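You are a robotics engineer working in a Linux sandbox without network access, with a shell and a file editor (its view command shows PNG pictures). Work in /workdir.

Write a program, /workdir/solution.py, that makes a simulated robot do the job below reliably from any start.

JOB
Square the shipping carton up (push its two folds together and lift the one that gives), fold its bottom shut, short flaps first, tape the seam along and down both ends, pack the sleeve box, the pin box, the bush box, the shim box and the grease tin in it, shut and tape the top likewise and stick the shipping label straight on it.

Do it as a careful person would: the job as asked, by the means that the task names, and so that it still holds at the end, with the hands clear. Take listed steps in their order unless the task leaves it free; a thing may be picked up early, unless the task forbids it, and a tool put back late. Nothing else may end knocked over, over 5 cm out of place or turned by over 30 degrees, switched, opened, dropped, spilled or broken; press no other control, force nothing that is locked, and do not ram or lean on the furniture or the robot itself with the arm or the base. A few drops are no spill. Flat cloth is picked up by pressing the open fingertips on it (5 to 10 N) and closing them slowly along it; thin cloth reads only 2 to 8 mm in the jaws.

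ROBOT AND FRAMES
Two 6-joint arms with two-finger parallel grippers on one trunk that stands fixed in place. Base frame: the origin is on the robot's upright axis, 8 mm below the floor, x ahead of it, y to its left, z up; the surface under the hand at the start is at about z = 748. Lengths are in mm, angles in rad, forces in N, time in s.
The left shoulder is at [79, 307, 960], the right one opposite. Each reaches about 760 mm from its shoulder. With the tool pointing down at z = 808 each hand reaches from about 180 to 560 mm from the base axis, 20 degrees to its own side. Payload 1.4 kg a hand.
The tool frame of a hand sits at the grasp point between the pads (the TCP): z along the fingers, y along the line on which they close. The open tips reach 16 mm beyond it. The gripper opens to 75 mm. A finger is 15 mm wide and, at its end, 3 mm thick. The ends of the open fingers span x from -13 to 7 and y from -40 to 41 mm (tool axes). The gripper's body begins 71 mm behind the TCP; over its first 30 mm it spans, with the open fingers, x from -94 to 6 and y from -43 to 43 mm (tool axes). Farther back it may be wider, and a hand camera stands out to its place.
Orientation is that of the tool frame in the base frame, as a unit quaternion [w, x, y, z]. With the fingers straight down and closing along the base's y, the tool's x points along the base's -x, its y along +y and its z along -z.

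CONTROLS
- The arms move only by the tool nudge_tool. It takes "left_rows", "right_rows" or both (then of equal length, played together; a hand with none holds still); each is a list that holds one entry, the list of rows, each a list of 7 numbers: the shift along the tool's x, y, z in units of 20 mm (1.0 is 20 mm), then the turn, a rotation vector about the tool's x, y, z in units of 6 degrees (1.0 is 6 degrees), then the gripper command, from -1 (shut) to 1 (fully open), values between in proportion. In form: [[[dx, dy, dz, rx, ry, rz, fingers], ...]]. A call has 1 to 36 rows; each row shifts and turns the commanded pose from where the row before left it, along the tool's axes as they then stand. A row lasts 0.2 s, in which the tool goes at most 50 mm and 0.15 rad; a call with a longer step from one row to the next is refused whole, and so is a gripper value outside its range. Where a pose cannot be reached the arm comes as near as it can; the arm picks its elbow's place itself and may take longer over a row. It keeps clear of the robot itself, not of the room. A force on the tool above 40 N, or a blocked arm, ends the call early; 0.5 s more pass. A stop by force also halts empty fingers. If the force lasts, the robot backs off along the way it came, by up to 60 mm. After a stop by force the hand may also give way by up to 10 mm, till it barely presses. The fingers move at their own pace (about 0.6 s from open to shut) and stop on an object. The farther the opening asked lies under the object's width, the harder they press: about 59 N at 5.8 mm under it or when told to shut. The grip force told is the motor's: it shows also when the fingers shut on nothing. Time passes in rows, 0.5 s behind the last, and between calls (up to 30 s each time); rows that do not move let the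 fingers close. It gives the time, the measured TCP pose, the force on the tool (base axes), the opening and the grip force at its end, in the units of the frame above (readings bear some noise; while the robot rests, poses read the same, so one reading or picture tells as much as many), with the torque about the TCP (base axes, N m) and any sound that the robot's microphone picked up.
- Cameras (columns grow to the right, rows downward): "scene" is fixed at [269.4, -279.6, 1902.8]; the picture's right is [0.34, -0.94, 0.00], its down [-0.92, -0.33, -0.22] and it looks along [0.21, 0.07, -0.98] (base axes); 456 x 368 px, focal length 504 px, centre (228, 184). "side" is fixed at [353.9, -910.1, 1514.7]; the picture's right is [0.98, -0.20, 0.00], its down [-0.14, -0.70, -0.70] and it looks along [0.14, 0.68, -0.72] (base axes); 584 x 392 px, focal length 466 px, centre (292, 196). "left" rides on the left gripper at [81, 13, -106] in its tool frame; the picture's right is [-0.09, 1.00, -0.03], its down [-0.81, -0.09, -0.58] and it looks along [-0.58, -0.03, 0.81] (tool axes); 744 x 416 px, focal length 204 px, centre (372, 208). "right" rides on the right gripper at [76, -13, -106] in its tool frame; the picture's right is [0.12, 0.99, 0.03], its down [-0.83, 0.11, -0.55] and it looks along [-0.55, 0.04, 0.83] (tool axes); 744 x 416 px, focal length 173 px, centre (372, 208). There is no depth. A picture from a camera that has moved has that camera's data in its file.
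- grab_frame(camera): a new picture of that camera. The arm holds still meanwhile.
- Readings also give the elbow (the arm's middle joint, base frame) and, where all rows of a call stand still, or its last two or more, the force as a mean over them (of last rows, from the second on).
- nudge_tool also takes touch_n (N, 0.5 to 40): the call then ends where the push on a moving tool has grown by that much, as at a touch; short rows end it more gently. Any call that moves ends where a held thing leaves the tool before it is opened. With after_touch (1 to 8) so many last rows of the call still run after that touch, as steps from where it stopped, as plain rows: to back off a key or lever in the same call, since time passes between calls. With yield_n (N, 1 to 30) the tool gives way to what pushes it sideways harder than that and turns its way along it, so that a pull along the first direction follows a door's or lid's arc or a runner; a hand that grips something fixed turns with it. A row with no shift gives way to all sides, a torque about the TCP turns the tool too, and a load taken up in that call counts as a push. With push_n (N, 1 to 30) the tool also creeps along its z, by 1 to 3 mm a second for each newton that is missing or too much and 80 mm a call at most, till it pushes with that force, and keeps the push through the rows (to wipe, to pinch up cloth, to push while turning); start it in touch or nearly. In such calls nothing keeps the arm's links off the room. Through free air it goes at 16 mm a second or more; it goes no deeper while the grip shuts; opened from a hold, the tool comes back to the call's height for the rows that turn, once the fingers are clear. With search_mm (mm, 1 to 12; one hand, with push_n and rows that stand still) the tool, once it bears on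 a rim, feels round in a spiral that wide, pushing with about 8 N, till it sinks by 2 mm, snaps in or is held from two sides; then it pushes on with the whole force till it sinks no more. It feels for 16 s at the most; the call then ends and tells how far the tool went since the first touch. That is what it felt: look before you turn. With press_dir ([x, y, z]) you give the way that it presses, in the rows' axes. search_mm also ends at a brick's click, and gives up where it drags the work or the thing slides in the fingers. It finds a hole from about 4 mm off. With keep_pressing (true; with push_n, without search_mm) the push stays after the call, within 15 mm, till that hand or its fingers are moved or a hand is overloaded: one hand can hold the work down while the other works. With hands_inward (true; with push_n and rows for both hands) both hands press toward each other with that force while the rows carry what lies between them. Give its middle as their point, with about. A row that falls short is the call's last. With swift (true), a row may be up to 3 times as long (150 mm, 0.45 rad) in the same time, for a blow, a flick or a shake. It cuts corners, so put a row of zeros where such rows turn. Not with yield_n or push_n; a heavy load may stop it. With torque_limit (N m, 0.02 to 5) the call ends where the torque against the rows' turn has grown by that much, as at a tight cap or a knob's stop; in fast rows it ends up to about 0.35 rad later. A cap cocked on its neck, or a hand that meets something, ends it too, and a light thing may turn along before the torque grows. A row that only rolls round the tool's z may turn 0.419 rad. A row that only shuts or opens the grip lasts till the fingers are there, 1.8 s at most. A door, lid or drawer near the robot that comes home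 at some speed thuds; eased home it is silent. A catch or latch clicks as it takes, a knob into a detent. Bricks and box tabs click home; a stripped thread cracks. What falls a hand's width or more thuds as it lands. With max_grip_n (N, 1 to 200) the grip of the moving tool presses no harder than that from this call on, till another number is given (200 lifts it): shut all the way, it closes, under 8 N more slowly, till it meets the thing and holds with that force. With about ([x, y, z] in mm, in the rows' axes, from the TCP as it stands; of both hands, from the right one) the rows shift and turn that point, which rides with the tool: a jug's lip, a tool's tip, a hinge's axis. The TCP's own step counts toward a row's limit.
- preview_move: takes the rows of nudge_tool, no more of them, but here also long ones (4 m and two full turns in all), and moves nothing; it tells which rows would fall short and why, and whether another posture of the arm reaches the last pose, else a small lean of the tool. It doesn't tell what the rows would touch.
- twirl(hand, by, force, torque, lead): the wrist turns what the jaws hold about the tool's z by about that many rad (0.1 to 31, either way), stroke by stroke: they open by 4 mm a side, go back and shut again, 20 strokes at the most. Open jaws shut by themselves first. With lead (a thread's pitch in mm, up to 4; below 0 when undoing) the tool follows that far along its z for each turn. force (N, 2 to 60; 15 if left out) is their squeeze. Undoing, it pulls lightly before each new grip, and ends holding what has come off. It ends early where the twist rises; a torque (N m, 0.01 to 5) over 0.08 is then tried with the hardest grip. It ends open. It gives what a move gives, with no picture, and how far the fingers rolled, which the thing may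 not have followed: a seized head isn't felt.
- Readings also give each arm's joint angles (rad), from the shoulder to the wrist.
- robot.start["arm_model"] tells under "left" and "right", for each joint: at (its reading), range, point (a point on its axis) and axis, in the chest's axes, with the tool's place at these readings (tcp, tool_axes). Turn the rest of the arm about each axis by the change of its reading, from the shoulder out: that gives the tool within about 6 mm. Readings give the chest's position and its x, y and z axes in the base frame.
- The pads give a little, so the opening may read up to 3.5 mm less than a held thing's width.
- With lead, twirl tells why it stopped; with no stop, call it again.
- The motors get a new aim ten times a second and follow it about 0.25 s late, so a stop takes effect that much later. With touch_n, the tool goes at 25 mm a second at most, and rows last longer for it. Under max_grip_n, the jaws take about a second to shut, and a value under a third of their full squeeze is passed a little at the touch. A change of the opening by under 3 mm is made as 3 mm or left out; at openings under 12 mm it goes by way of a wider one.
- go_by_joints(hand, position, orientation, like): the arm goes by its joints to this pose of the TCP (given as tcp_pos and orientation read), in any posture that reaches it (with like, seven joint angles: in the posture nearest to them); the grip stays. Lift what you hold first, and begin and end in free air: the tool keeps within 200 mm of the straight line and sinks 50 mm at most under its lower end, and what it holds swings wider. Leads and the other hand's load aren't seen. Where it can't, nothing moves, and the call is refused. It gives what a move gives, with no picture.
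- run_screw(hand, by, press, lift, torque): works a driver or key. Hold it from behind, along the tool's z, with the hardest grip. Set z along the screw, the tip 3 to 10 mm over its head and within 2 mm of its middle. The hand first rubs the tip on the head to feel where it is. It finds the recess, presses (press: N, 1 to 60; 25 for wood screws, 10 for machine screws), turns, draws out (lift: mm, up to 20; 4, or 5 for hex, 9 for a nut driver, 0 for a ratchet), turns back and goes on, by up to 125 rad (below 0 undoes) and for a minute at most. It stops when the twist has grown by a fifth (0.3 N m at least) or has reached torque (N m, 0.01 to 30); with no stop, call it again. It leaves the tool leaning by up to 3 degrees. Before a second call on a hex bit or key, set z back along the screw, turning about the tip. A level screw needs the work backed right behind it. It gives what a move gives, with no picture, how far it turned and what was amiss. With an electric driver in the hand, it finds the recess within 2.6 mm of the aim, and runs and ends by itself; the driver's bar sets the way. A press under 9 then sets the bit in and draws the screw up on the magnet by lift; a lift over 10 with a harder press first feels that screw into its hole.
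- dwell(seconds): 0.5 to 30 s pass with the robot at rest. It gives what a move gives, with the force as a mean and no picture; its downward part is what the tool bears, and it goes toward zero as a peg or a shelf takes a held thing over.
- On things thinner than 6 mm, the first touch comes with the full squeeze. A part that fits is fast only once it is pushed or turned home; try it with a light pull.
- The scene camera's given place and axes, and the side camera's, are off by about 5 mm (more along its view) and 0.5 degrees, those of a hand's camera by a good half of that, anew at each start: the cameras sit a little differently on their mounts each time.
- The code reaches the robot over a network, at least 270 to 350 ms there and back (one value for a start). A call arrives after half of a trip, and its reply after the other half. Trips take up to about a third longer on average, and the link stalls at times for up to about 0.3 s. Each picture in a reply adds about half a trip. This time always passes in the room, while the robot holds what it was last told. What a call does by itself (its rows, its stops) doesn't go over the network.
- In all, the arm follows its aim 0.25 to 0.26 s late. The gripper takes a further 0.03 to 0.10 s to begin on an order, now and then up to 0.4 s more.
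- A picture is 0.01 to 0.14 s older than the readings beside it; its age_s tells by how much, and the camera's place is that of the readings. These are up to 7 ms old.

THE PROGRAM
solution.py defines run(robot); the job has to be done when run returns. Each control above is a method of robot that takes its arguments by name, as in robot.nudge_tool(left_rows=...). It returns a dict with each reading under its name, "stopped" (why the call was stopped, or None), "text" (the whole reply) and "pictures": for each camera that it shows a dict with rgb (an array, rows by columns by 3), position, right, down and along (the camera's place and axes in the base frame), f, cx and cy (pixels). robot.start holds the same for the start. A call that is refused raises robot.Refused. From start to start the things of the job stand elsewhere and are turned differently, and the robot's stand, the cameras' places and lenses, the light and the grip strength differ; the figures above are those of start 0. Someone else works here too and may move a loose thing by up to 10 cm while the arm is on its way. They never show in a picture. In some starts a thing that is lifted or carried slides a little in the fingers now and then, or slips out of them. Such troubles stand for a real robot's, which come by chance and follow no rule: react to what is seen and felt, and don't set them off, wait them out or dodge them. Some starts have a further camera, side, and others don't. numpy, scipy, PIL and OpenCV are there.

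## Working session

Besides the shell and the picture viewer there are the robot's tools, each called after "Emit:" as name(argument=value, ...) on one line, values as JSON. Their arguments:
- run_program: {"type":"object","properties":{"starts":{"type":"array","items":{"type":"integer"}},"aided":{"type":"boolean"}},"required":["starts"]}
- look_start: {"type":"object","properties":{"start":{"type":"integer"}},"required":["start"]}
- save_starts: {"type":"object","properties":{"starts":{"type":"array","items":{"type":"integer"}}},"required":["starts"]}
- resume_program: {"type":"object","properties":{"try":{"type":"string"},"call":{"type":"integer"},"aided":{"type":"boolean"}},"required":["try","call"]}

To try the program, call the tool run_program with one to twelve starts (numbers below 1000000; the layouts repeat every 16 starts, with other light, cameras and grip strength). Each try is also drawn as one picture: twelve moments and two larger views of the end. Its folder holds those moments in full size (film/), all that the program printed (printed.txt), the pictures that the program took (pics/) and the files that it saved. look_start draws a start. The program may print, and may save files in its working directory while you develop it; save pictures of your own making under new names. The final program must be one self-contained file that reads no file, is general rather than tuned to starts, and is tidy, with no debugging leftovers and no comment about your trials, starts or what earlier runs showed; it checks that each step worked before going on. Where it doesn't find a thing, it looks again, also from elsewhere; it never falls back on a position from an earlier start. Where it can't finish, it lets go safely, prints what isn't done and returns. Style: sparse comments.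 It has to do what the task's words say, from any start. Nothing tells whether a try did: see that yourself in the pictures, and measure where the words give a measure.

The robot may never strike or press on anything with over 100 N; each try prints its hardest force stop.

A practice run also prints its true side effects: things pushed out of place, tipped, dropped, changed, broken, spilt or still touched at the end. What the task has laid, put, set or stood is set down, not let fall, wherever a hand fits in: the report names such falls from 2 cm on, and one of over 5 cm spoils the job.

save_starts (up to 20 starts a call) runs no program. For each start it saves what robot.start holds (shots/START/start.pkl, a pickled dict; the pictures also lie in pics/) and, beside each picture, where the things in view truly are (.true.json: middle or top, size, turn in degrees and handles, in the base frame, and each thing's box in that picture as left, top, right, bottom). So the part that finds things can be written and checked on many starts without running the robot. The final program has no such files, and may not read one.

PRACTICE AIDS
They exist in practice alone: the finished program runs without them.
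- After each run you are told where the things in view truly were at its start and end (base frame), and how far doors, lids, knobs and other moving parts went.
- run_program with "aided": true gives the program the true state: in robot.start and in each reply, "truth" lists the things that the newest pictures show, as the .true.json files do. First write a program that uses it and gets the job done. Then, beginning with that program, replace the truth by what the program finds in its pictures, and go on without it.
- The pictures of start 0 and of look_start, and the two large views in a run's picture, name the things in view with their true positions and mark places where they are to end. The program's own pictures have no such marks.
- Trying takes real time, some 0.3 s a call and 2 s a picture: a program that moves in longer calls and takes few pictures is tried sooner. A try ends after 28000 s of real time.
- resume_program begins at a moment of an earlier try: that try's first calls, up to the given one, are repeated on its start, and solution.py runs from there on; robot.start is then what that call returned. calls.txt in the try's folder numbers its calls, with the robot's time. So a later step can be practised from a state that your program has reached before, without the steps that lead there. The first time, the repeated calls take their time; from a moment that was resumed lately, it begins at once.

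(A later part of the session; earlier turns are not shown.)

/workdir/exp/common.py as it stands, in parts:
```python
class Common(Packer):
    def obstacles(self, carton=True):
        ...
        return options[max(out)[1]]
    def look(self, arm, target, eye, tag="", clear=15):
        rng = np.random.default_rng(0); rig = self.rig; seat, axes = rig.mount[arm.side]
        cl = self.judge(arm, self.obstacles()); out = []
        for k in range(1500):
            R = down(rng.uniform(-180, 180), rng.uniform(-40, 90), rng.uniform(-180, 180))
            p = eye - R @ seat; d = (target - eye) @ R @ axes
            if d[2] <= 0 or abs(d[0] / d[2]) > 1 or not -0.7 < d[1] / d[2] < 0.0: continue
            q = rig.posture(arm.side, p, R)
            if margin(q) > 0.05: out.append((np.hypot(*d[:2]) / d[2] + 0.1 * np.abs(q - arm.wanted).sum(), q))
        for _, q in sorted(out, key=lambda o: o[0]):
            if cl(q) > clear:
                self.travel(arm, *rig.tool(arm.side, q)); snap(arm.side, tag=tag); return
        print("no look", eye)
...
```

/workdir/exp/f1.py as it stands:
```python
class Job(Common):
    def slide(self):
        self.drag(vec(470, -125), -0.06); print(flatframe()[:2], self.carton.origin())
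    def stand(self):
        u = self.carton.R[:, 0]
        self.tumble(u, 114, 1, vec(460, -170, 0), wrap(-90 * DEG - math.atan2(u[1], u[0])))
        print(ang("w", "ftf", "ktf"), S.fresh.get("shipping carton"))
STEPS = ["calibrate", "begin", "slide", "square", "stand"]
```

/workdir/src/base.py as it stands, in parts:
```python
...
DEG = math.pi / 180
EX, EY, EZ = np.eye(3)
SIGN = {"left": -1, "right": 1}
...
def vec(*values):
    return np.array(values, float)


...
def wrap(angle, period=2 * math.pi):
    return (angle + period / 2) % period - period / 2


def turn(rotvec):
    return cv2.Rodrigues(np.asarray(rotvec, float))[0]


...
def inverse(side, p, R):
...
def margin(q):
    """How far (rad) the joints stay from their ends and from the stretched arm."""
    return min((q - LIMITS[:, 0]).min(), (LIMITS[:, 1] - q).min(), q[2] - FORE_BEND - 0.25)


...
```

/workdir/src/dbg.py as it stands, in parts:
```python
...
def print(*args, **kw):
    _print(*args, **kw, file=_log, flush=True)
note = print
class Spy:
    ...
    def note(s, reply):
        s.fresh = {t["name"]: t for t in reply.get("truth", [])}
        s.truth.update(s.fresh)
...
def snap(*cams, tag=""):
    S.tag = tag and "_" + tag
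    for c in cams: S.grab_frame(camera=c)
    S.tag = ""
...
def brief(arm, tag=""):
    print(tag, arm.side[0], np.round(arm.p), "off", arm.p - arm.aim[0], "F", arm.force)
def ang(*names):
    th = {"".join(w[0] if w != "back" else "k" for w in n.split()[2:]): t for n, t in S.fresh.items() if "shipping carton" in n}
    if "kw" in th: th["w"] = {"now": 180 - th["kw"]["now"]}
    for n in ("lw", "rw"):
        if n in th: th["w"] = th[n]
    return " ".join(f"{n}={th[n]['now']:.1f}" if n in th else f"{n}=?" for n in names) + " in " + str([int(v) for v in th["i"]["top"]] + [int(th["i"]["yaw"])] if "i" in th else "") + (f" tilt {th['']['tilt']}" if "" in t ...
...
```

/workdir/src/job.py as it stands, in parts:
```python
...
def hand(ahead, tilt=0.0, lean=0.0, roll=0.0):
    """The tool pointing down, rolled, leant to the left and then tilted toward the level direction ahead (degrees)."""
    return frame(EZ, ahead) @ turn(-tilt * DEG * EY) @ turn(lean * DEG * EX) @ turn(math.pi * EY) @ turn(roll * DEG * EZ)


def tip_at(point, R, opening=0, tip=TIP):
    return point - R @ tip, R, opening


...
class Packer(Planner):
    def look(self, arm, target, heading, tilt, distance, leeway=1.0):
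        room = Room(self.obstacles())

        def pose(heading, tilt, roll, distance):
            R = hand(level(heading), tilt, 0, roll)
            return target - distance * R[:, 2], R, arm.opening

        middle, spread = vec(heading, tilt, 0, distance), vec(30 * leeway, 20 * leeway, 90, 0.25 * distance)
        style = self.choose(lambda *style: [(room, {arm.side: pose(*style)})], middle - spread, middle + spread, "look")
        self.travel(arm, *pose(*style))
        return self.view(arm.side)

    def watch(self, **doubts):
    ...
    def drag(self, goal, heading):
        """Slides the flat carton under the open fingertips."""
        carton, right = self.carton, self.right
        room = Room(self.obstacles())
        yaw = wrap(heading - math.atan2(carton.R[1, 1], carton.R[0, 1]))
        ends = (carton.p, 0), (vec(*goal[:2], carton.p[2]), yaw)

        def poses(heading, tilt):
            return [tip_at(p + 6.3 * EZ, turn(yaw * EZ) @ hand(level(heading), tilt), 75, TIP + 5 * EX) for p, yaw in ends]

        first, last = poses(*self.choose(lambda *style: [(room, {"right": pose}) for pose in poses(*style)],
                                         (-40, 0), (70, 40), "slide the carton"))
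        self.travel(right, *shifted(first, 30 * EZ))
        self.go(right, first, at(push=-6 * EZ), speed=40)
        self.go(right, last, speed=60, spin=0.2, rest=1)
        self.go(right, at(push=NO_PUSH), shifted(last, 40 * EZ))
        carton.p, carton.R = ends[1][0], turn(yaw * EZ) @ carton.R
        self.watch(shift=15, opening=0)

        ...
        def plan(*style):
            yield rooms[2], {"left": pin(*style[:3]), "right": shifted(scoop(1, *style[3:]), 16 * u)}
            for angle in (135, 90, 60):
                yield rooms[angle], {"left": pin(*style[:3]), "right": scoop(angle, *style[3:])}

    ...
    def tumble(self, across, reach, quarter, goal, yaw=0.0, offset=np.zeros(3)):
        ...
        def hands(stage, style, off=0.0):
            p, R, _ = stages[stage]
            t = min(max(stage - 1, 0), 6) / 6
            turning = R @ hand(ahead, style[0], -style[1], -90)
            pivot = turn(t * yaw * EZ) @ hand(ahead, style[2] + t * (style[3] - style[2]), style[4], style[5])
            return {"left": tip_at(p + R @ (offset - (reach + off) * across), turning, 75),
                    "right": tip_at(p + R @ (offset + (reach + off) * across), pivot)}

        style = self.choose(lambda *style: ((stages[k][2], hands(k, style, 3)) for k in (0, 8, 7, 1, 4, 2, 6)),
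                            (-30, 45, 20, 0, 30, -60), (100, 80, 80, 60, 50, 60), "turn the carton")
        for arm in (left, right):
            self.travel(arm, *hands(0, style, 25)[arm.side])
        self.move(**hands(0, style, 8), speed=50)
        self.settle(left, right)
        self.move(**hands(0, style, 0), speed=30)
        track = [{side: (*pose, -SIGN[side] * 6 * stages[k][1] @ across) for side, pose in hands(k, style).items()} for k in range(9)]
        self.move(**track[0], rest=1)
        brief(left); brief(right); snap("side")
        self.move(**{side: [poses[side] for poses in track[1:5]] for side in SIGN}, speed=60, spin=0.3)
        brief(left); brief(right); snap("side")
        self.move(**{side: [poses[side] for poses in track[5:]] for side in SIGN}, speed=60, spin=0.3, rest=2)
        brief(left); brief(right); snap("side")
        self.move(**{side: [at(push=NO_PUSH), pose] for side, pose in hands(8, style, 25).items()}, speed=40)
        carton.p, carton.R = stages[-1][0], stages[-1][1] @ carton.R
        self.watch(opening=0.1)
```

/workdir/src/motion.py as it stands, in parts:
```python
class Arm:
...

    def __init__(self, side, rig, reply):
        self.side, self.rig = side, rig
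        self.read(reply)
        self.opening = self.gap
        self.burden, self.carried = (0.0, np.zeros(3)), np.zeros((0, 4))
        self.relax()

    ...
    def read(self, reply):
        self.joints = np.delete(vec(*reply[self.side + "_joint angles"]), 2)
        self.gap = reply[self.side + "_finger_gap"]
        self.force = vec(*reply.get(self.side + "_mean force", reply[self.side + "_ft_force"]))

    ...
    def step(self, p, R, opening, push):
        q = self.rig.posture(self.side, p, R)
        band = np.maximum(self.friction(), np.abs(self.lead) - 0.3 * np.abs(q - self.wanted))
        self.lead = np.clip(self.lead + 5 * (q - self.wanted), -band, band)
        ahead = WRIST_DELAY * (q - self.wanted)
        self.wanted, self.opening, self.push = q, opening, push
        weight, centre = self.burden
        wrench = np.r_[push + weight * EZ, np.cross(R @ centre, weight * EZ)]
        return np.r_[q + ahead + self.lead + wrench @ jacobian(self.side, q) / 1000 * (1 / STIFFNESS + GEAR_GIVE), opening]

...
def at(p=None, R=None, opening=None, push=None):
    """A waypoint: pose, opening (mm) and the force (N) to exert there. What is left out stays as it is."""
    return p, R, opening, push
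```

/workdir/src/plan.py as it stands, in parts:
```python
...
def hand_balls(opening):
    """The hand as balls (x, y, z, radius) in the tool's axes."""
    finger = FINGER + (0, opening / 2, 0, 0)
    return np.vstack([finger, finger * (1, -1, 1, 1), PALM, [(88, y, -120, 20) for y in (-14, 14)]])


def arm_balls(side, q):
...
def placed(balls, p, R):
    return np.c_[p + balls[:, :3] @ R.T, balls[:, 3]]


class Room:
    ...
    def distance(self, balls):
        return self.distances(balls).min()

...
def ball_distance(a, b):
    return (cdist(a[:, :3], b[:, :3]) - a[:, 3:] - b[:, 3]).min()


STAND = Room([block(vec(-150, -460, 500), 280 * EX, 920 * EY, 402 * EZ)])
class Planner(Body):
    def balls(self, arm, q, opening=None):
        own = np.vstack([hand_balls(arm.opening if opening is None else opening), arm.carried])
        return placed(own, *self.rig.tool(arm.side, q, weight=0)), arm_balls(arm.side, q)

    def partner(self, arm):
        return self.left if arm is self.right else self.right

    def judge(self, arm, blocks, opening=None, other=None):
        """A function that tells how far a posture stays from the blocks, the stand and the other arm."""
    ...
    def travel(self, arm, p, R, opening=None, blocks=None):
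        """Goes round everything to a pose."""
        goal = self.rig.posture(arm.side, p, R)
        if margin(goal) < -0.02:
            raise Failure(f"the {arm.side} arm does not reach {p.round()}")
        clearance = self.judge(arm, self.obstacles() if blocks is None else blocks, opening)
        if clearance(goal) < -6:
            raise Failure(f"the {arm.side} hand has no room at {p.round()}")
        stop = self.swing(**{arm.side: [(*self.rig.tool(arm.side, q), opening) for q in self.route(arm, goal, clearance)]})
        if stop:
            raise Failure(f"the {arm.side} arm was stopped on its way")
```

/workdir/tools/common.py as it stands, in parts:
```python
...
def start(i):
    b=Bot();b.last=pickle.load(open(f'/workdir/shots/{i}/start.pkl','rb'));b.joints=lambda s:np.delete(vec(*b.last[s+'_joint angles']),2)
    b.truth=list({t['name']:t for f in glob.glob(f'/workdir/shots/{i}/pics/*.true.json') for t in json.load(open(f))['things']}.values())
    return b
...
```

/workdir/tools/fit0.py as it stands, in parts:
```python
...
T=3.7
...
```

```bash
cd /workdir && cat src/vision.py dry.py build.py tools/common.py exp/e9.py
```

```text
SLACK = [0.8] * 3 + [0.004] * 3
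CORNERS = np.array([[i, j, k] for i in (0, 1) for j in (0, 1) for k in (0, 1)], float)


def block(origin, a, b, c):
    return origin + CORNERS @ np.array([a, b, c])


def camera_pose(picture):
    U, _, V = np.linalg.svd(np.array([picture["right"], picture["down"], picture["along"]]).T)
    return vec(*picture["position"]), U @ V


class Rig:
    """Estimates of the joints' offsets, the seats of the cameras and arms, and the table's height."""

    PART = {"left": slice(0, 17), "right": slice(17, 34), "scene": slice(34, 40)}

    def __init__(self, start):
        self.mount = {}
        for side in SIGN:
            p, R = forward(side, np.delete(start[side + "_joint angles"], 2))
            eye, axes = camera_pose(start["pictures"][side])
            self.mount[side] = R.T @ (eye - p), R.T @ axes
        arm = [0.02, 0.03, 0.04, 0.06, 0.03, 0.035, 3, 3, 4, 0.005, 0.005, 0.005, 4, 3, 3, 0.005, 0.006]
        trunk = np.zeros((5, 41))
        trunk[:, 12:17] = trunk[:, 29:34] = np.diag([12, 5, 5, 0.01, 0.025])
        self.state = np.r_[np.zeros(40), 740.0]
        self.weight = np.linalg.inv(np.diag(vec(*arm, *arm, 5, 5, 10, 0.009, 0.009, 0.009, 8) ** 2) + trunk.T @ trunk)

    @property
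    def table(self):
        return self.state[-1]

    def tool(self, side, q, state=None, weight=None):
        """Where the tool truly is at these joint readings."""
        x = (self.state if state is None else state)[self.PART[side]]
        p, R = forward(side, q + x[:6] + GEAR_GIVE * (gravity(side, q) if weight is None else weight))
        lean, foot = turn([x[15], x[16], 0]), vec(60, 0, 900)
        return foot + x[12:15] + lean @ (p - foot), lean @ R

    def posture(self, side, p, R, exact=True):
        """The joint readings at which the tool truly has this pose."""
        x = self.state[self.PART[side]]
        lean, foot = turn([x[15], x[16], 0]), vec(60, 0, 900)
        q = inverse(side, foot + lean.T @ (p - foot - x[12:15]), lean.T @ R) - x[:6]
        return q - GEAR_GIVE * gravity(side, q) if exact else q

    def eye(self, view, state):
        x = state[self.PART[view.name]]
        if view.name == "scene":
            return view.given[0] + x[:3], turn(x[3:]) @ view.given[1]
        p, R = self.tool(view.name, view.joints, state, view.weight)
        seat, axes = self.mount[view.name]
        return p + R @ (seat + x[6:9]), R @ turn(x[9:12]) @ axes


class View:
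    def __init__(self, rig, name, picture):
        self.name = name
        self.given = camera_pose(picture)
        self.f, self.centre = picture["f"], vec(picture["cx"] - 0.5, picture["cy"] - 0.5)
        self.rgb = cv2.GaussianBlur(np.asarray(picture["rgb"], np.float32), (0, 0), 0.7)
        if name in SIGN:
            seat, axes = rig.mount[name]
            R = self.given[1] @ axes.T
            self.joints = inverse(name, self.given[0] - R @ seat, R)
            self.weight = gravity(name, self.joints)
            self.p, self.R = seat, axes
            column, row = self.project(vec(-15, 0, -115)).astype(int)
            row = min(row, len(self.rgb) - 20)
            grey = self.rgb[row - 20:row + 20, column - 25:column + 25].mean((0, 1)) + 1
            self.rgb *= grey.mean() / grey
        self.p, self.R = rig.eye(self, rig.state)

    def project(self, points):
        d = (points - self.p) @ self.R
        return d[..., :2] / np.maximum(d[..., 2:], 5) * self.f + self.centre

    def ray(self, pixels):
        d = (pixels - self.centre) / self.f
        return d @ self.R.T[:2] + self.R[:, 2]

    def on_level(self, pixels, z):
        d = self.ray(pixels)
        return self.p + d * (z - self.p[2]) / np.minimum(d[..., 2:], -1e-3)

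    def shows(self, pixels, border=2):
        return ((pixels >= border) & (pixels < np.array(self.rgb.shape[1::-1]) - 1 - border)).all(-1)

    def sample(self, pixels):
        pixels = pixels.astype(np.float32)
        return cv2.remap(self.rgb, pixels[..., 0], pixels[..., 1], cv2.INTER_LINEAR, borderMode=cv2.BORDER_CONSTANT)


def tint(rgb):
    """Redness and blueness (log ratios to green), and brightness."""
    log = np.log(rgb + 6)
    return log[..., 0] - log[..., 1], log[..., 2] - log[..., 1], rgb.mean(-1)


def is_card(rgb):
    red, blue, light = tint(rgb)
    return (red > 0.08) & (red < 0.42) & (blue < -0.1) & (blue > -0.62) & (light > 22)


def is_room(rgb):
    red, _, light = tint(rgb)
    return (red < -0.07) & (light > 25)


def card_rim(inner, outer):
    return is_card(inner) & is_room(outer)


def outline(view, bodies, spacing=5):
    """Points on the common outline of convex bodies: two corners, the share between them and the normal."""
    found, hulls, first = [], [], 0
    for body in bodies:
        pixels = view.project(body)
        depth = (body - view.p) @ view.R[:, 2]
        a = cv2.convexHull(pixels.astype(np.float32), returnPoints=False)[:, 0]
        b = np.roll(a, -1)
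        length = np.linalg.norm(pixels[b] - pixels[a], axis=1) + 1e-9
        normals = (pixels[b] - pixels[a])[:, ::-1] * (1, -1) / length[:, None]
        hulls.append((normals, (normals * pixels[a]).sum(1)))
        for i, j, count, normal in zip(a, b, np.minimum(length / spacing + 0.5, 40).astype(int), normals):
            if min(depth[i], depth[j]) > 5:
                found += [(first + i, first + j, (k + 0.5) / count, *normal) for k in range(count)]
        first += len(body)
    found = np.array(found).reshape(-1, 5)
    pixels = view.project(between(np.vstack(bodies), found)) + 0.05 * found[:, 3:]
    keep = view.shows(pixels, 3)
    for normals, distances in hulls:
        keep &= (pixels @ normals.T - distances).max(1) > 0
    return found[keep]


def between(corners, marks):
    a, b = corners[..., marks[:, 0].astype(int), :], corners[..., marks[:, 1].astype(int), :]
    return a + marks[:, 2:3] * (b - a)


def find_edges(view, pixels, normals, reach, rim):
    """How far along each normal the nearest fitting edge lies, and whether there is one."""
    steps = np.arange(-math.ceil(reach) - 3, math.ceil(reach) + 3.1, 0.5)
    colours = view.sample(pixels[:, None] + steps[:, None] * normals[:, None])
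    inner, outer = colours[:, :-12], colours[:, 12:]
    slope = ((colours[:, 4:-8] - colours[:, 8:-4]) * (inner - outer)).sum(2)
    slope /= np.linalg.norm(inner - outer, axis=2) + 1
    peak = rim(inner, outer)[:, 1:-1] & (slope[:, 1:-1] >= slope[:, :-2]) & (slope[:, 1:-1] > slope[:, 2:])
    best = (peak * slope[:, 1:-1] / (1 + (steps[7:-7] / reach) ** 2)).argmax(1)
    rows = np.arange(len(pixels))
    before, top, after = (slope[rows, best + k] for k in range(3))
    return steps[best + 7] + 0.25 * (before - after) / np.minimum(before - 2 * top + after, -1e-3), peak[rows, best]


def fit(rig, views, shape, guess, spread, rim, reaches=(16, 10, 6, 4, 2.5, 2.5), learn=False):
    """Fits the parameters of a shape to its outline in the views; gives them, their doubt and the share seen."""
    guess = np.asarray(guess, float)
    size, fixed = len(guess), len(rig.state)
    start = np.r_[rig.state, guess, np.zeros(6 * len(views))]
    slack = [[0.1] * 3 + [1e-4] * 3 if v.name == "scene" else SLACK for v in views]
    prior = np.diag(np.r_[np.ones(fixed), spread, np.ravel(slack)] ** -2.0)
    prior[:fixed, :fixed] = rig.weight
    x, own = start.copy(), slice(fixed, fixed + size)
    for reach in reaches:
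        level = x[fixed - 1] * EZ
        bodies = [body + level for body in shape(x[own])]
        corners = np.vstack(bodies)
        motion = np.array([0 * corners + EZ] + [(np.vstack(shape(x[own] + d)) + level - corners) / 1e-4
                                                for d in 1e-4 * np.eye(size)])
        systems, seen, expected = [], 0, 1
        for k, view in enumerate(views):
            free = fixed + size + 6 * k + np.arange(6)
            part = np.arange(fixed)[rig.PART[view.name]]
            p, R = rig.eye(view, x)
            nudged = [rig.eye(view, x[:fixed] + 1e-5 * (np.arange(fixed) == i)) for i in part]
            twists = np.array([np.r_[p2 - p, (R2 @ R.T)[(2, 0, 1), (1, 2, 0)]] for p2, R2 in nudged]) / 1e-5
            view.p, view.R = p + x[free[:3]], turn(x[free[3:]]) @ R
            marks = outline(view, bodies)
            expected += len(marks)
            if not len(marks):
                continue
            miss, found = find_edges(view, view.project(between(corners, marks)), marks[:, 3:], reach, rim)
            marks, miss = marks[found], miss[found]
            seen += np.sum(np.abs(miss) < 1.2)
            arm = between(corners, marks) - view.p
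            d = arm @ view.R
            pull = np.c_[marks[:, 3:], -(marks[:, 3:] * d[:, :2]).sum(1) / d[:, 2]] * view.f / d[:, 2:] @ view.R.T
            by_eye = -np.c_[pull, np.cross(arm, pull)]
            J = np.c_[by_eye @ twists.T, (between(motion, marks) * pull).sum(2).T, by_eye]
            systems.append((np.r_[part, fixed - 1:fixed + size, free], J, miss))
        step = np.zeros(len(x))
        for scale in (reach, reach / 2, reach / 4, reach / 5):
            H, g = prior.copy(), prior @ (start - x)
            for index, J, miss in systems:
                weight = 1 / (1 + ((miss - J @ step[index]) / scale) ** 2) / max(0.7, reach / 5) ** 2
                H[np.ix_(index, index)] += J.T * weight @ J
                g[index] += J.T @ (weight * miss)
            step = np.linalg.solve(H, g)
        x += step
    doubt = np.linalg.inv(H)
    if learn:
        rig.state, rig.weight = x[:fixed], np.linalg.inv(doubt[:fixed, :fixed])
    fit.debug = x, systems
    return x[own], np.sqrt(np.diag(doubt)[own]), seen / expected
#!/usr/bin/env python3
"""dry.py START: runs solution.py on an ideal kinematic robot, reports poses out of reach."""
import sys,os,pickle,json,glob,traceback
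os.makedirs('/tmp/dry',exist_ok=True);os.chdir('/tmp/dry')
G={};exec(compile(open('/workdir/solution.py').read(),'/workdir/solution.py','exec'),G);np=G['np']
class Fake:
    class Refused(Exception): pass
    def __init__(s,i):
        s.start=pickle.load(open(f'/workdir/shots/{i}/start.pkl','rb'))
        s.start['truth']=[] if G['RESUME'] else list({t['name']:t for f in glob.glob(f'/workdir/shots/{i}/pics/*.true.json') for t in json.load(open(f))['things']}.values())
        s.r=dict(s.start);s.seen=set();s.n=0
    def nudge_tool(s,**k):
        s.r=dict(s.r);s.n+=1
        for side,arm in G['J'].arms.items():
            s.r.update({side+'_finger_gap':arm.opening,side+'_joint angles':list(np.insert(arm.wanted,2,0))})
            for row in k.get(side+'_rows',[[]])[0]:
                assert np.linalg.norm(row[:3])*20<=50 and np.linalg.norm(row[3:6])*6*np.pi/180<=.15,row
                n=len(k[side+'_rows'][0])
        s.r['time_s']+=.9+.2*n
        return s.r
    def dwell(s,seconds): return s.r
    def grab_frame(s,camera): return {'pictures':{camera:s.start['pictures'][camera]},'truth':s.start['truth']}
f=Fake(sys.argv[1]);step=G['Arm'].step
def check(arm,*a):
    o=step(arm,*a);m=G['margin'](arm.wanted)
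    J=G['J'];cl=J.judge(arm,[G['block'](G['vec'](160,-900,J.rig.table-50),900*G['EX'],1800*G['EY'],40*G['EZ'])])(arm.wanted)
    if m<0 or cl<0:
        ln=tuple(f'{x.name}:{x.line[:50]}' for x in traceback.extract_stack() if x.filename.endswith('solution.py') and x.name not in('run','play','move','go','<listcomp>'))
        if ln not in f.seen: print('REACH',arm.side,round(m,2),'clear',round(cl),a[0].round(),np.array2string(arm.wanted,precision=2),*ln[-2:])
        f.seen.add(ln)
    return o
G['Arm'].step=check;G['fit']=lambda rig,views,shape,guess,*a,**k:(np.array(guess,float),np.zeros(len(guess)),.8)
G['run'](f);print('dry',f.n,'calls',round(f.r['time_s']),'s');t=open('log.txt').read()
print('\n'.join(l[:220] for l in t.split('Traceback')[0].split('\n') if ' | ' in l or len(sys.argv)>2));print(*[l for l in t.strip().split('\n')[-5:] if '^^' not in l] if 'Error' in t else t.strip().split('\n')[-1:],sep='\n')
#!/usr/bin/env python3
"""build.py exp/X.py [RUN[:start] MARK]: dev solution.py; with RUN MARK embeds the state after that step."""
import sys,glob,base64,zlib,pickle,os
lib=[f for f in ('base','vision','motion','plan','things','job') if os.path.exists(f'/workdir/src/{f}.py')]
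parts=[open(f'/workdir/src/{f}.py').read().strip('\n') for f in lib]
if sys.argv[1]!='final': parts+=[open('/workdir/src/dbg.py').read(),open('/workdir/exp/common.py').read(),open(sys.argv[1]).read()]
if len(sys.argv)>2:
    run,*st=sys.argv[2].split(':');d=glob.glob('/workdir/runs/%03d_*%s'%(int(run),'start'+st[0] if st else ''))[0]
    raw=open(f'{d}/mark_{sys.argv[3]}.pkl','rb').read()
    parts.append(f'RESUME = ({sys.argv[3]!r}, {base64.b64encode(zlib.compress(raw))!r})')
    print('resume try',os.path.basename(d),'call',pickle.loads(raw)[0])
open('/workdir/solution.py','w').write('\n\n\n'.join(parts)+'\n')
compile(open('/workdir/solution.py').read(),'solution.py','exec')
exec(open('/workdir/src/base.py').read());exec(open('/workdir/src/motion.py').read());exec(open('/workdir/src/vision.py').read());exec(open('/workdir/src/plan.py').read())
import glob,pickle,sys,json,time,os
np.set_printoptions(precision=1,suppress=True,linewidth=200)
exec('T=3.7\n'+'def frame_of'+open('/workdir/tools/fit0.py').read().split('def frame_of')[1].split('if __name__')[0])
note=print
class Bot: pass
def start(i):
    b=Bot();b.last=pickle.load(open(f'/workdir/shots/{i}/start.pkl','rb'));b.joints=lambda s:np.delete(vec(*b.last[s+'_joint angles']),2)
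    b.truth=list({t['name']:t for f in glob.glob(f'/workdir/shots/{i}/pics/*.true.json') for t in json.load(open(f))['things']}.values())
    return b
def overlay(views,bodies,out='/workdir/v/m.png',cols=2,sc=1):
    ims=[]
    for v in views:
        o=cv2.resize(np.clip(v.rgb[:,:,::-1],0,255).astype(np.uint8),None,fx=sc,fy=sc)
        m=outline(v,bodies)
        for x in v.project(between(np.vstack(bodies),m)): cv2.circle(o,tuple(np.round((x+.5)*sc-.5).astype(int)),1,(255,0,0),-1)
        ims.append(o)
    h=max(i.shape[0] for i in ims);w=max(i.shape[1] for i in ims)
    ims=[np.pad(i,((0,h-i.shape[0]),(0,w-i.shape[1]),(0,0))) for i in ims]
    while len(ims)%cols: ims.append(np.zeros_like(ims[0]))
    cv2.imwrite(out,np.vstack([np.hstack(ims[i:i+cols]) for i in range(0,len(ims),cols)]))
import re
for _f in ('things',):
    if os.path.exists(f'/workdir/src/{_f}.py'): exec(open(f'/workdir/src/{_f}.py').read())
def rundir(run):
    run=str(run)
    return sorted(glob.glob('/workdir/runs/*'),key=lambda s:int(os.path.basename(s).split('_')[0]))[-1] if run=='last' else glob.glob('/workdir/runs/%03d_*%s'%(int(run.split(':')[0]),'start'+run.split(':')[1] if ':' in run else ''))[0]
def load(run,pat='.'):
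    out=[]
    for f in sorted(glob.glob(rundir(run)+'/d/*.pkl')):
        if not re.search(pat,os.path.basename(f)): continue
        r=pickle.load(open(f,'rb'));rig=object.__new__(Rig);vars(rig).update(r['rig'])
        v=View(rig,*next(iter(r['pictures'].items())));v.truth={t['name']:t for t in r['truth']};v.rig=rig;v.file=os.path.basename(f)[:-4];out.append(v)
    return out
def tile(ims,cols,out='/workdir/v/m.png',gamma=0.7):
    ims=[(255*(np.clip(i[:,:,::-1],0,255)/255)**gamma).astype(np.uint8) for i in ims]
    h=max(i.shape[0] for i in ims);w=max(i.shape[1] for i in ims)
    ims=[np.pad(i,((0,h-i.shape[0]),(0,w-i.shape[1]),(0,0))) for i in ims]
    while len(ims)%cols: ims.append(np.zeros_like(ims[0]))
    cv2.imwrite(out,np.vstack([np.hstack(ims[i:i+cols]) for i in range(0,len(ims),cols)]))
def ortho(v,o,R,x0,x1,y0,y1,sc,grid=20):
    X,Y=np.meshgrid(np.arange(x0,x1,1/sc),np.arange(y1,y0,-1/sc))
    im=v.sample(v.project(o+X[...,None]*R[:,0]+Y[...,None]*R[:,1])).astype(np.uint8)
    for x in range(-400,400,grid):
        for y in range(-400,400,grid): cv2.circle(im,(int((x-x0)*sc),int((y1-y)*sc)),2 if x%100==0 and y%100==0 else 1,(255,255,255) if x%100==0 or y==0 else (0,0,255),-1)
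    return im
class Job(Common):
    def take(self):
        Rt = self.right
        g = S.truth["red tape gun"]; G = turn(g["yaw"] * DEG * EZ); c = vec(*g["centre"][:2], self.rig.table)
        p, R = c + G @ GRIP[0], G @ GRIP[1]
        self.travel(Rt, p + 70 * EZ, R, 60); self.go(Rt, at(p), speed=60); self.settle(Rt)
        self.grip(Rt, 0); print(Rt.gap, gunstate()); snap("right")
        Rt.burden = 4.1, GRIP[1].T @ (vec(20, -5, 25) - GRIP[0]); Rt.carried = placed(GUN_BALLS, -GRIP[1].T @ GRIP[0], GRIP[1].T)
        self.go(Rt, at(p + 130 * EZ), speed=60, rest=2); brief(Rt, gunstate()); snap("right")
    def obstacles(self, carton=True):
        if len(self.right.carried): S.truth.pop("red tape gun", None)
        return super().obstacles(carton)
    def hang(self):
        Rt, L = self.right, self.left
        top = self.rig.table + 12.6
        self.travel(Rt, *gun_pose(vec(570, -200, top + 50), -EX, 25)); self.settle(Rt); brief(Rt, gunstate()); snap("right")
        R = down(-70, 45); p = vec(480, -70, top) - R @ vec(7, 0, 15.5)
        self.travel(L, p + 30 * EZ, R, 75); self.go(L, at(p), at(push=-12 * EZ), speed=40); snap("left")
    def draw(self):
        Rt, L = self.right, self.left
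        c, u, v = self.axes()
        self.go(L, at(push=0 * EZ), at(L.aim[0] + 100 * EZ + 200 * EY))
        def to(x, z, lean, push=0, pic=False):
            self.go(Rt, at(*gun_pose(c - 35 * u + x * v + (z + 22) * EZ, -v, lean)), at(push=-push * EZ), speed=40, spin=0.25, rest=3); brief(Rt, f"{x} {z} {lean} " + gunstate())
            if pic: snap("left")
        self.go(Rt, at(*gun_pose(c - 35 * u + 40 * v + 60 * EZ, -v, 45))); self.settle(Rt)
        to(40, 0, 45, 20); to(0, 0, 45, 20); to(-45, 0, 45, 0); to(-70, 30, 30, 0, True)
        to(40, 20, 30); to(40, 0, 30, 6); to(-45, 0, 10, 6);  to(-45, 0, 0, 20); to(-70, 0, 0, 0); to(-90, 30, 0, 0, True)
        to(-45, 0, 20, 15); to(45, 0, 25, 0); to(45, 30, 25, 0); to(-80, 40, 25, 0, True)
STEPS = ["hang", "draw"]
```

View /workdir/start0/pics/000_side.png

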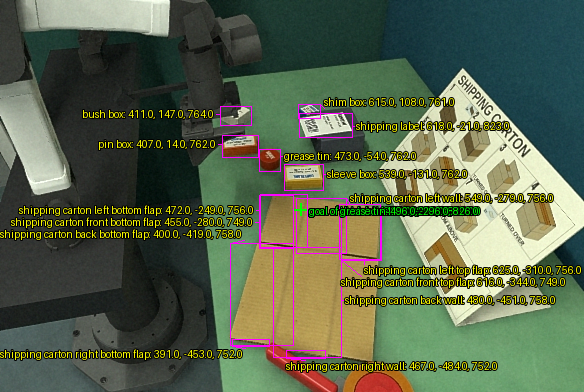

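```bash
cd /workdir && python3 - <<'EOF'
import re
s=open('exp/common.py').read()
s=s.replace("def look(self, arm, target, eye, tag","def peek(self, arm, target, eye, tag")
open('exp/common.py','w').write(s)
EOF
cat > /tmp/t1.py <<'EOF'
exec(open('/workdir/tools/common.py').read());exec(open('/workdir/src/job.py').read())
for x in (300,360,420,480):
  for y in (-200,-130,-60):
    out=[]
    for lean in (60,70,80,90):
        best=[]
        for tilt in range(-180,180,10):
            ms=[]
            for z in (820,865,900):
                R=hand(EX,tilt,-lean,-90);p=tip_at(vec(x,y+114,z),R)[0]
                ms.append(margin(inverse('left',p,R)))
            best.append(min(ms))
        b=np.array(best)
        r90=[min(np.roll(b,-i)[:10]) for i in range(36)];r180=[min(np.roll(b,-i)[:19]) for i in range(36)]
        out.append(f"L{lean}: {max(r90):.2f}@{np.argmax(r90)*10-180} {max(r180):.2f}@{np.argmax(r180)*10-180}")
    print(x,y,' | '.join(out))
EOF
python3 /tmp/t1.py
```

```text
300 -200 L60: -0.55@0 -0.94@-40 | L70: -0.56@10 -0.89@-10 | L80: -0.44@30 -0.65@20 | L90: -0.22@80 -0.38@40
300 -130 L60: -0.47@-20 -0.73@-90 | L70: -0.61@0 -1.00@-40 | L80: -0.58@20 -0.89@0 | L90: -0.37@80 -0.56@40
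300 -60 L60: -0.02@-70 -0.76@-100 | L70: -0.25@-80 -0.62@-100 | L80: -0.59@0 -1.02@-90 | L90: -0.48@70 -0.66@30
360 -200 L60: -0.43@10 -0.77@-40 | L70: -0.40@20 -0.74@-10 | L80: -0.31@40 -0.50@30 | L90: -0.04@80 -0.21@50
360 -130 L60: -0.33@-20 -0.61@-80 | L70: -0.41@0 -0.81@-40 | L80: -0.41@20 -0.72@0 | L90: -0.16@80 -0.36@50
360 -60 L60: 0.07@-60 -0.60@-90 | L70: -0.10@-70 -0.47@-90 | L80: -0.36@0 -0.80@-40 | L90: -0.24@70 -0.42@40
420 -200 L60: -0.29@10 -0.60@-40 | L70: -0.29@30 -0.63@0 | L80: -0.18@50 -0.36@30 | L90: 0.14@70 -0.05@60
420 -130 L60: -0.19@-10 -0.51@-70 | L70: -0.26@10 -0.62@-40 | L80: -0.24@30 -0.60@10 | L90: 0.05@70 -0.17@60
420 -60 L60: 0.13@-40 -0.61@-80 | L70: 0.00@-60 -0.40@-80 | L80: -0.20@10 -0.60@-40 | L90: -0.01@70 -0.22@50
480 -200 L60: -0.17@20 -0.46@-40 | L70: -0.15@30 -0.46@0 | L80: -0.03@50 -0.21@40 | L90: 0.31@80 0.11@70
480 -130 L60: -0.09@0 -0.41@-60 | L70: -0.16@20 -0.47@-40 | L80: -0.11@40 -0.45@10 | L90: 0.23@80 0.00@70
480 -60 L60: 0.18@-30 -0.55@-60 | L70: 0.08@-10 -0.40@-60 | L80: -0.09@20 -0.44@-40 | L90: 0.10@100 -0.04@60
```

```bash
cd /workdir && cat > /tmp/t1.py <<'EOF'
exec(open('/workdir/tools/common.py').read());exec(open('/workdir/src/job.py').read())
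import itertools
for x in (280,340,400,480):
  for y in (-200,-100):
    out=[]
    for side in SIGN:
      for th in (90,75,55):
        best=(-9,)
        for lean,tilt,roll in itertools.product((25,35,45,55),range(10,100,10),(0,)):
            ms=[]
            for t in (0,.5,1):
                a=t*th*DEG;z=740+78*math.cos(a)+145*math.sin(a)+10*(t>0)
                R=hand(EX,tilt-t*th,SIGN[side]*lean,roll);p=tip_at(vec(x,y-SIGN[side]*114,z),R)[0]
                q=inverse(side,p,R);ms.append(min(margin(q),(STAND.distance(arm_balls(side,q)[7:-1])-30)/60,STAND.distance(placed(hand_balls(0),p,R))/60))
            best=max(best,(round(min(ms),2),lean,tilt))
        out.append(f"{side[0]}{th}: {best[0]:.2f} {best[1]},{best[2]}")
    print(x,y,' | '.join(out))
EOF
python3 /tmp/t1.py; python3 - <<'EOF'
exec(open('/workdir/tools/common.py').read())
for i in range(16):
    b=start(i);T={t['name']:t for t in b.truth}
    print(i,{n.split()[0] if 'ship' not in n else n.split()[1]:[int(v) for v in t.get('centre',t.get('top'))[:2]] for n,t in T.items() if 'flap' not in n and 'wall' not in n and 'inside' not in n and 'goal' not in n})
EOF
```

```text
280 -200 l90: 0.22 45,20 | l75: 0.31 55,20 | l55: 0.45 45,10 | r90: 0.01 45,70 | r75: 0.01 45,70 | r55: 0.09 55,60
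280 -100 l90: 0.22 55,20 | l75: 0.31 55,20 | l55: 0.42 45,10 | r90: 0.11 55,60 | r75: 0.11 55,60 | r55: 0.15 55,30
340 -200 l90: 0.52 45,50 | l75: 0.67 45,50 | l55: 0.76 45,40 | r90: 0.08 45,80 | r75: 0.15 35,70 | r55: 0.28 35,60
340 -100 l90: 0.39 55,50 | l75: 0.46 55,40 | l55: 0.57 45,30 | r90: 0.17 55,70 | r75: 0.19 55,60 | r55: 0.33 55,50
400 -200 l90: 0.44 55,60 | l75: 0.56 45,60 | l55: 0.79 45,50 | r90: -0.03 35,80 | r75: 0.17 45,80 | r55: 0.32 35,70
400 -100 l90: 0.33 55,60 | l75: 0.51 55,50 | l55: 0.59 45,50 | r90: 0.04 45,70 | r75: 0.25 55,70 | r55: 0.39 55,60
480 -200 l90: 0.24 55,80 | l75: 0.41 55,70 | l55: 0.63 55,60 | r90: -0.21 45,90 | r75: 0.08 35,80 | r55: 0.45 25,70
480 -100 l90: 0.22 55,70 | l75: 0.35 55,60 | l55: 0.62 45,60 | r90: -0.08 45,80 | r75: 0.18 55,80 | r55: 0.44 45,70
0 {'sleeve': [539, -131], 'pin': [407, 14], 'bush': [411, 147], 'shim': [615, 108], 'grease': [473, -54], 'label': [618, -21]}
1 {'carton': [389, -196], 'sleeve': [451, 171], 'pin': [298, 66], 'bush': [386, -1], 'shim': [313, 209], 'grease': [382, 96], 'label': [517, 45]}
2 {'carton': [452, -118], 'sleeve': [364, 115], 'pin': [502, 46], 'bush': [391, 256], 'shim': [544, 218], 'grease': [460, 213], 'label': [625, 90]}
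3 {'carton': [473, -289], 'sleeve': [374, -108], 'pin': [400, 45], 'bush': [559, 116], 'shim': [371, 155], 'grease': [493, 13], 'label': [621, -55]}
4 {'carton': [514, -278], 'sleeve': [499, -81], 'pin': [578, 187], 'bush': [423, 118], 'shim': [528, 56], 'grease': [566, -31], 'label': [689, 29]}
5 {'carton': [347, -76], 'sleeve': [289, 115], 'pin': [309, 198], 'bush': [371, 390], 'shim': [406, 299], 'grease': [262, 263], 'label': [457, 138]}
6 {'carton': [510, -92], 'sleeve': [406, 142], 'pin': [507, 183], 'bush': [390, 277], 'shim': [563, 117], 'grease': [547, 291], 'label': [667, 138]}
7 {'carton': [420, -171], 'sleeve': [406, 61], 'pin': [397, 159], 'bush': [484, 234], 'shim': [304, 177], 'grease': [305, 94], 'label': [601, 123]}
8 {'sleeve': [582, 61], 'pin': [452, 152], 'bush': [462, 59], 'shim': [529, 276], 'grease': [654, 263], 'label': [732, 102]}
9 {'carton': [510, -198], 'sleeve': [391, 7], 'pin': [339, 101], 'bush': [364, 198], 'shim': [470, 105], 'grease': [489, -14], 'label': [604, 47]}
10 {'carton': [459, -211], 'sleeve': [384, 128], 'pin': [414, 221], 'bush': [375, -12], 'shim': [562, 192], 'grease': [514, -18], 'label': [599, 51]}
11 {'carton': [452, -324], 'sleeve': [344, -115], 'pin': [356, -5], 'bush': [387, 83], 'shim': [513, 121], 'grease': [465, -124], 'label': [613, -49]}
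12 {'carton': [515, -272], 'sleeve': [403, -51], 'pin': [361, 77], 'bush': [452, 43], 'shim': [524, 59], 'grease': [633, -161], 'label': [605, -46]}
13 {'carton': [320, -278], 'sleeve': [295, 148], 'pin': [274, -9], 'bush': [305, -85], 'shim': [399, 52], 'grease': [394, 139], 'label': [522, -1]}
14 {'sleeve': [386, 37], 'pin': [517, 218], 'bush': [377, -60], 'shim': [374, 175], 'grease': [551, 60], 'label': [691, 65], 'red': [515, -566]}
15 {'sleeve': [316, -39], 'pin': [378, 89], 'bush': [392, 238], 'shim': [538, 181], 'grease': [413, 13], 'label': [561, 33]}
```

```bash
cd /workdir && python3 - <<'EOF'
s=open('src/job.py').read()
s=s.replace("""            turning = R @ hand(ahead, style[0], -style[1], -90)
            pivot = turn(t * yaw * EZ) @ hand(ahead, style[2] + t * (style[3] - style[2]), style[4], style[5])
            return {"left": tip_at(p + R @ (offset - (reach + off) * across), turning, 75),""","""            turning = R @ hand(ahead, style[0], -style[1])
            pivot = turn(t * yaw * EZ) @ hand(ahead, style[2] - t * quarter * style[3], style[4], style[5])
            return {"left": tip_at(p + R @ (offset - (reach + off) * across), turning),""")
s=s.replace("(-30, 45, 20, 0, 30, -60), (100, 80, 80, 60, 50, 60)","(20, 35, 40, 30, 30, -40), (100, 70, 90, 60, 55, 40)")
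s=s.replace("""brief(left); brief(right); snap("side")""","""brief(left); brief(right); snap("side"); note(ang("w"))""")
open('src/job.py','w').write(s)
s=open('exp/f1.py').read()
s=s.replace("114, 1, vec(460, -170, 0), wrap(-90 * DEG - math.atan2(u[1], u[0])))","116, 1, vec(460, -150, 0), wrap(-90 * DEG - math.atan2(u[1], u[0])), -22 * self.carton.R[:, 1])")
open('exp/f1.py','w').write(s)
EOF
./build.py exp/f1.py 26 calibrate; ./dry.py 6
```

```text
resume try 026_start6 call 48
dry 29 calls 92 s

== stand call 89 t 92
```

Emit:
resume_program(try="026_start6", call=48, aided=true)

```text
start 6: the program ran to its end; ended at 132 s after 9 calls; force stops 0; side effects: none; picture: runs/038_start6/film.png
truly, at the start (base frame, mm): shipping carton middle [510.0, -92.0, 750.0], turned -80.0 degrees; sleeve box middle [406.0, 142.0, 762.0], turned -83.0 degrees; shipping carton inside top [469.0, -99.0, 826.0], turned -80.0 degrees; pin box middle [507.0, 183.0, 762.0], turned 64.0 degrees; bush box middle [390.0, 277.0, 764.0], turned 160.0 degrees; shim box middle [563.0, 117.0, 761.0], turned 174.0 degrees; grease tin middle [547.0, 291.0, 763.0], turned 33.0 degrees; shipping label middle [667.0, 138.0, 823.0], turned -92.0 degrees; shipping carton left bottom flap middle [423.0, -72.0, 756.0], turned to 0.0 degrees (shut 90.0, open 0.0); shipping carton front bottom flap middle [426.0, -107.0, 750.0], turned to 0.0 degrees (shut 90.0, open 0.0); shipping carton left wall middle [504.0, -57.0, 756.0], turned to 2.0 degrees (shut 90.0, open 0.0); shipping carton back bottom flap middle [453.0, -255.0, 759.0], turned to 0.0 degrees (shut 90.0, open 0.0); shipping carton right bottom flap middle [463.0, -289.0, 752.0], turned to -0.0 degrees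 (shut 90.0, open 0.0); shipping carton back wall middle [538.0, -239.0, 759.0], turned to 178.0 degrees (shut 90.0, open 0.0); shipping carton left top flap middle [585.0, -42.0, 756.0], turned to 0.0 degrees (shut 90.0, open 0.0); shipping carton front top flap middle [595.0, -76.0, 750.0], turned to 0.0 degrees (shut 90.0, open 0.0)
truly, at the end (base frame, mm): shipping carton middle [487.0, -72.0, 750.0], turned -79.0 degrees; sleeve box middle [406.0, 142.0, 762.0], turned -83.0 degrees; shipping carton inside top [446.0, -80.0, 826.0], turned -79.0 degrees; pin box middle [507.0, 183.0, 762.0], turned 64.0 degrees; bush box middle [390.0, 277.0, 764.0], turned 160.0 degrees; shim box middle [563.0, 117.0, 761.0], turned 174.0 degrees; grease tin middle [547.0, 291.0, 763.0], turned 33.0 degrees; shipping label middle [667.0, 138.0, 823.0], turned -92.0 degrees; shipping carton left bottom flap middle [399.0, -54.0, 756.0], turned to 0.0 degrees (shut 90.0, open 0.0); shipping carton back bottom flap middle [431.0, -236.0, 759.0], turned to 0.0 degrees (shut 90.0, open 0.0); shipping carton front bottom flap middle [402.0, -89.0, 750.0], turned to 0.0 degrees (shut 90.0, open 0.0); shipping carton right bottom flap middle [442.0, -270.0, 752.0], turned to -0.0 degrees (shut 90.0, open 0.0); shipping carton left wall middle [480.0, -38.0, 756.0], turned to 2.0 degrees (shut 90.0, open 0.0); shipping carton back wall middle [516.0, -219.0, 759.0], turned to 178.0 degrees (shut 90.0, open 0.0); shipping carton right wall middle [523.0, -254.0, 752.0], turned to 2.0 degrees (shut 90.0, open 0.0); shipping carton left top flap middle [561.0, -22.0, 756.0], turned to 0.0 degrees (shut 90.0, open 0.0)
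truly, parts that move: shipping carton left bottom flap turns from 90 (shut) to 0 (open) degrees: 0 at the start, 0 to 0 on the way, 0 at the end; shipping carton front bottom flap turns from 90 (shut) to 0 (open) degrees: 0 at the start, 0 to 0 on the way, 0 at the end; shipping carton left wall turns from 90 (shut) to 0 (open) degrees: 2 at the start, 2 to 2 on the way, 2 at the end; shipping carton back bottom flap turns from 90 (shut) to 0 (open) degrees: 0 at the start, 0 to 0 on the way, 0 at the end; shipping carton right bottom flap turns from 90 (shut) to 0 (open) degrees: -0 at the start, -0 to -0 on the way, -0 at the end; shipping carton back wall turns from 90 (shut) to 0 (open) degrees: 178 at the start, 178 to 178 on the way, 178 at the end; shipping carton left top flap turns from 90 (shut) to 0 (open) degrees: 0 at the start, 0 to 0 on the way, 0 at the end; shipping carton front top flap turns from 90 (shut) to 0 (open) degrees: 0 at the start, 0 to 0 on the way, 0 at the end
```

```bash
cd /workdir && ./lg; ./tx
```

```text
== begin call 48 t 111
slide the carton [15. 20.] 1.0 0 
look [ 45.  45.   0. 210.] 1.0 0 
look [-50.  50.   0. 210.] 1.0 0 
track [ 499.8 -146.   755.8] [ 29.8 -21.   14.4] [ 2. -0.  0. -0. -0.  0.  0. -0. -0.] [2.  1.9 0.2 0.1] 0.51
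(array([487.2, -72. , 747.3]), array([ 0.2, -1. ,  0. ])) [485.5 -72.4 749.4]
== slide call 57 t 130
square the carton [ 20.3  33.7  -2.7 -25.5  43.6 -16.9  -8.7] 1.0 13 
Traceback (most recent call last):
  File "solution.py", line 934, in run
    getattr(J, name)(); mark(name)
    ~~~~~~~~~~~~~~~~^^
  File "solution.py", line 804, in square
    self.travel(left, *shifted(pose, 25 * EZ - 10 * v))
    ~~~~~~~~~~~^^^^^^^^^^^^^^^^^^^^^^^^^^^^^^^^^^^^^^^^
  File "solution.py", line 664, in travel
    raise Failure(f"the {arm.side} hand has no room at {p.round()}")
<run_path>.Failure: the left hand has no room at [ 349. -121.  791.]
```

```bash
cd /workdir && cut -c1-260 runs/038_start6/text.txt | head -8; ./mont.py last 'scene|right' 2 1 && ls runs/038_start6/film
```

```text
49 time_s: 115.5 | right joints allow a turn about the tool's z of: [2.094, -2.094] LAG [[4, -14, -9, -7, -1, 0], [-3, 27, -24, 0, -7, 8]]
50 time_s: 117.5 | right joints allow a turn about the tool's z of: [2.094, -2.094] LAG [[4, -14, -9, -7, -1, 0], [-4, 62, 23, 30, -5, 6]]
51 time_s: 119.8 | right joints allow a turn about the tool's z of: [1.571, -2.443] LAG [[4, -14, -9, -7, -1, 0], [19, 11, 29, 51, -23, -4]]
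52 time_s: 121.6 | right joints allow a turn about the tool's z of: [1.571, -2.443] LAG [[4, -14, -9, -7, -1, 0], [3, -16, -17, 26, -12, -2]]
53 time_s: 124.7 | right joints allow a turn about the tool's z of: [2.793, -1.396] LAG [[4, -14, -9, -7, -1, 0], [-7, -7, 7, -11, -5, 4]]
55 time_s: 130.3 | left joints allow a turn about the tool's z of: [2.094, -2.094] LAG [[-2, 17, 12, -9, -6, -13], [-7, -7, 7, -11, -5, 4]]
/workdir/runs/038_start6 2
00_104s.png
01_104s.png
02_111s.png
03_111s.png
04_118s.png
05_118s.png
06_125s.png
07_125s.png
08_131s.png
09_131s.png
10_132s.png
11_132s.png
```

View /workdir/runs/038_start6/film.png

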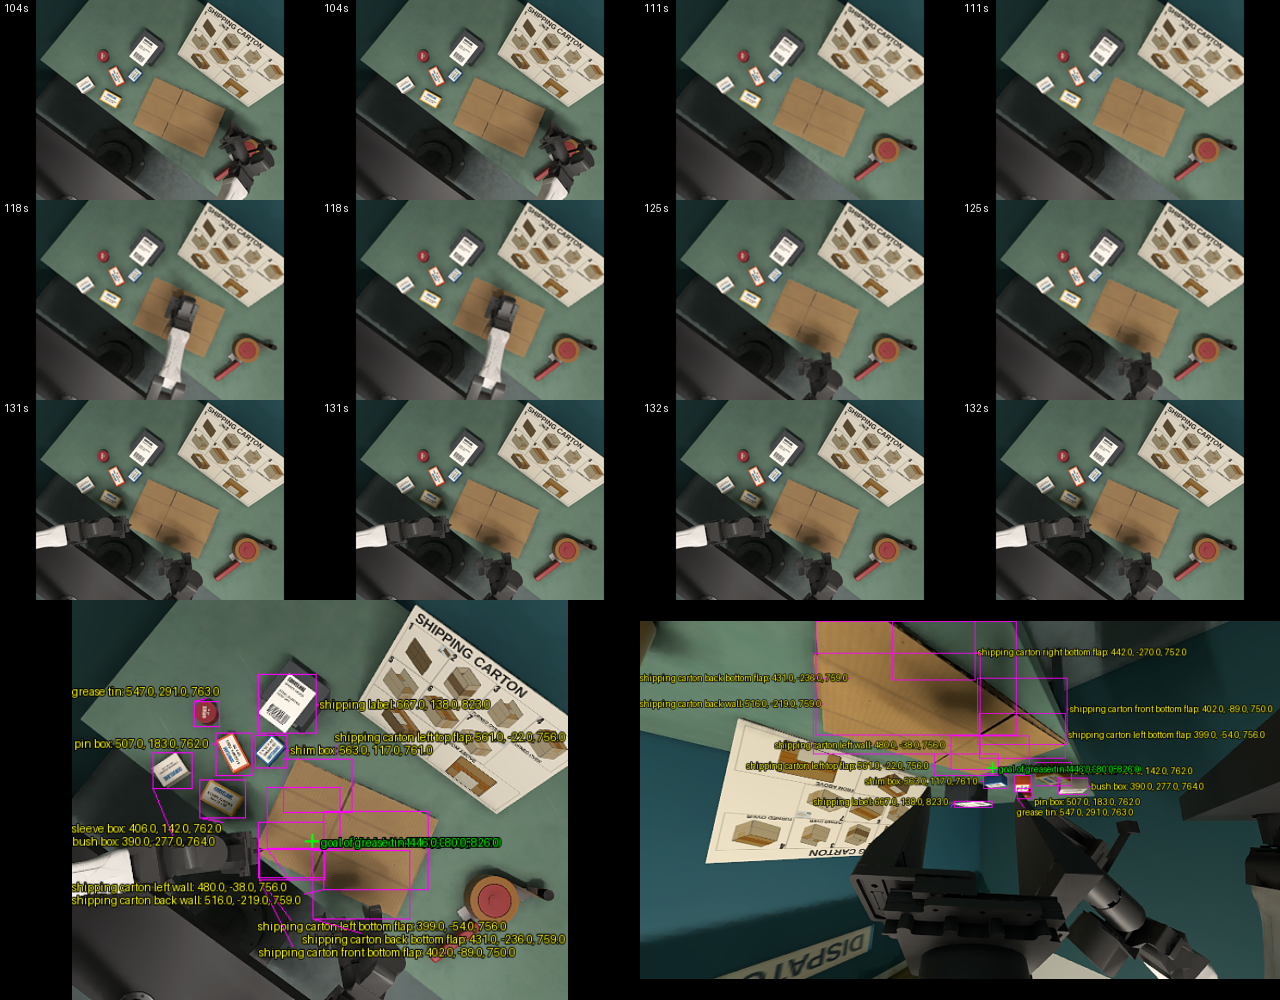

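```bash
cd /workdir && python3 - <<'EOF'
s=open('src/job.py').read()
s=s.replace("at(push=-6 * EZ), speed=40)","at(push=-13 * EZ), speed=40)")
open('src/job.py','w').write(s)
s=open('src/plan.py').read()
s=s.replace('''        clearance = self.judge(arm, self.obstacles() if blocks is None else blocks, opening)
        if clearance(goal) < -6:''','''        partner = self.partner(arm)
        if partner.idle and ball_distance(np.vstack(self.balls(arm, goal)), np.vstack(self.balls(partner, partner.wanted))) < 50:
            self.withdraw(partner)
        clearance = self.judge(arm, self.obstacles() if blocks is None else blocks, opening)
        if clearance(goal) < -6:''')
s+='''
    def withdraw(self, arm):
        s = SIGN[arm.side]
        self.travel(arm, vec(270, -430 * s, 1000), turn(-0.45 * s * EZ) @ turn(2.9 * EY))
'''
open('src/plan.py','w').write(s)
s=open('src/motion.py').read()
s=s.replace('''    def __init__(self, side, rig, reply):
''','''    idle = False

    def __init__(self, side, rig, reply):
''')
s=s.replace("self.wanted, self.opening, self.push = q, opening, push","self.wanted, self.opening, self.push, self.idle = q, opening, push, False")
open('src/motion.py','w').write(s)
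s=open('src/job.py').read()
s=s.replace('''        self.travel(arm, *pose(*style))
''','''        self.travel(arm, *pose(*style))
        arm.idle = True
''')
open('src/job.py','w').write(s)
EOF
./build.py exp/f1.py 26 calibrate; ./dry.py 6
```

```text
resume try 026_start6 call 48
dry 29 calls 93 s

== stand call 89 t 93
```

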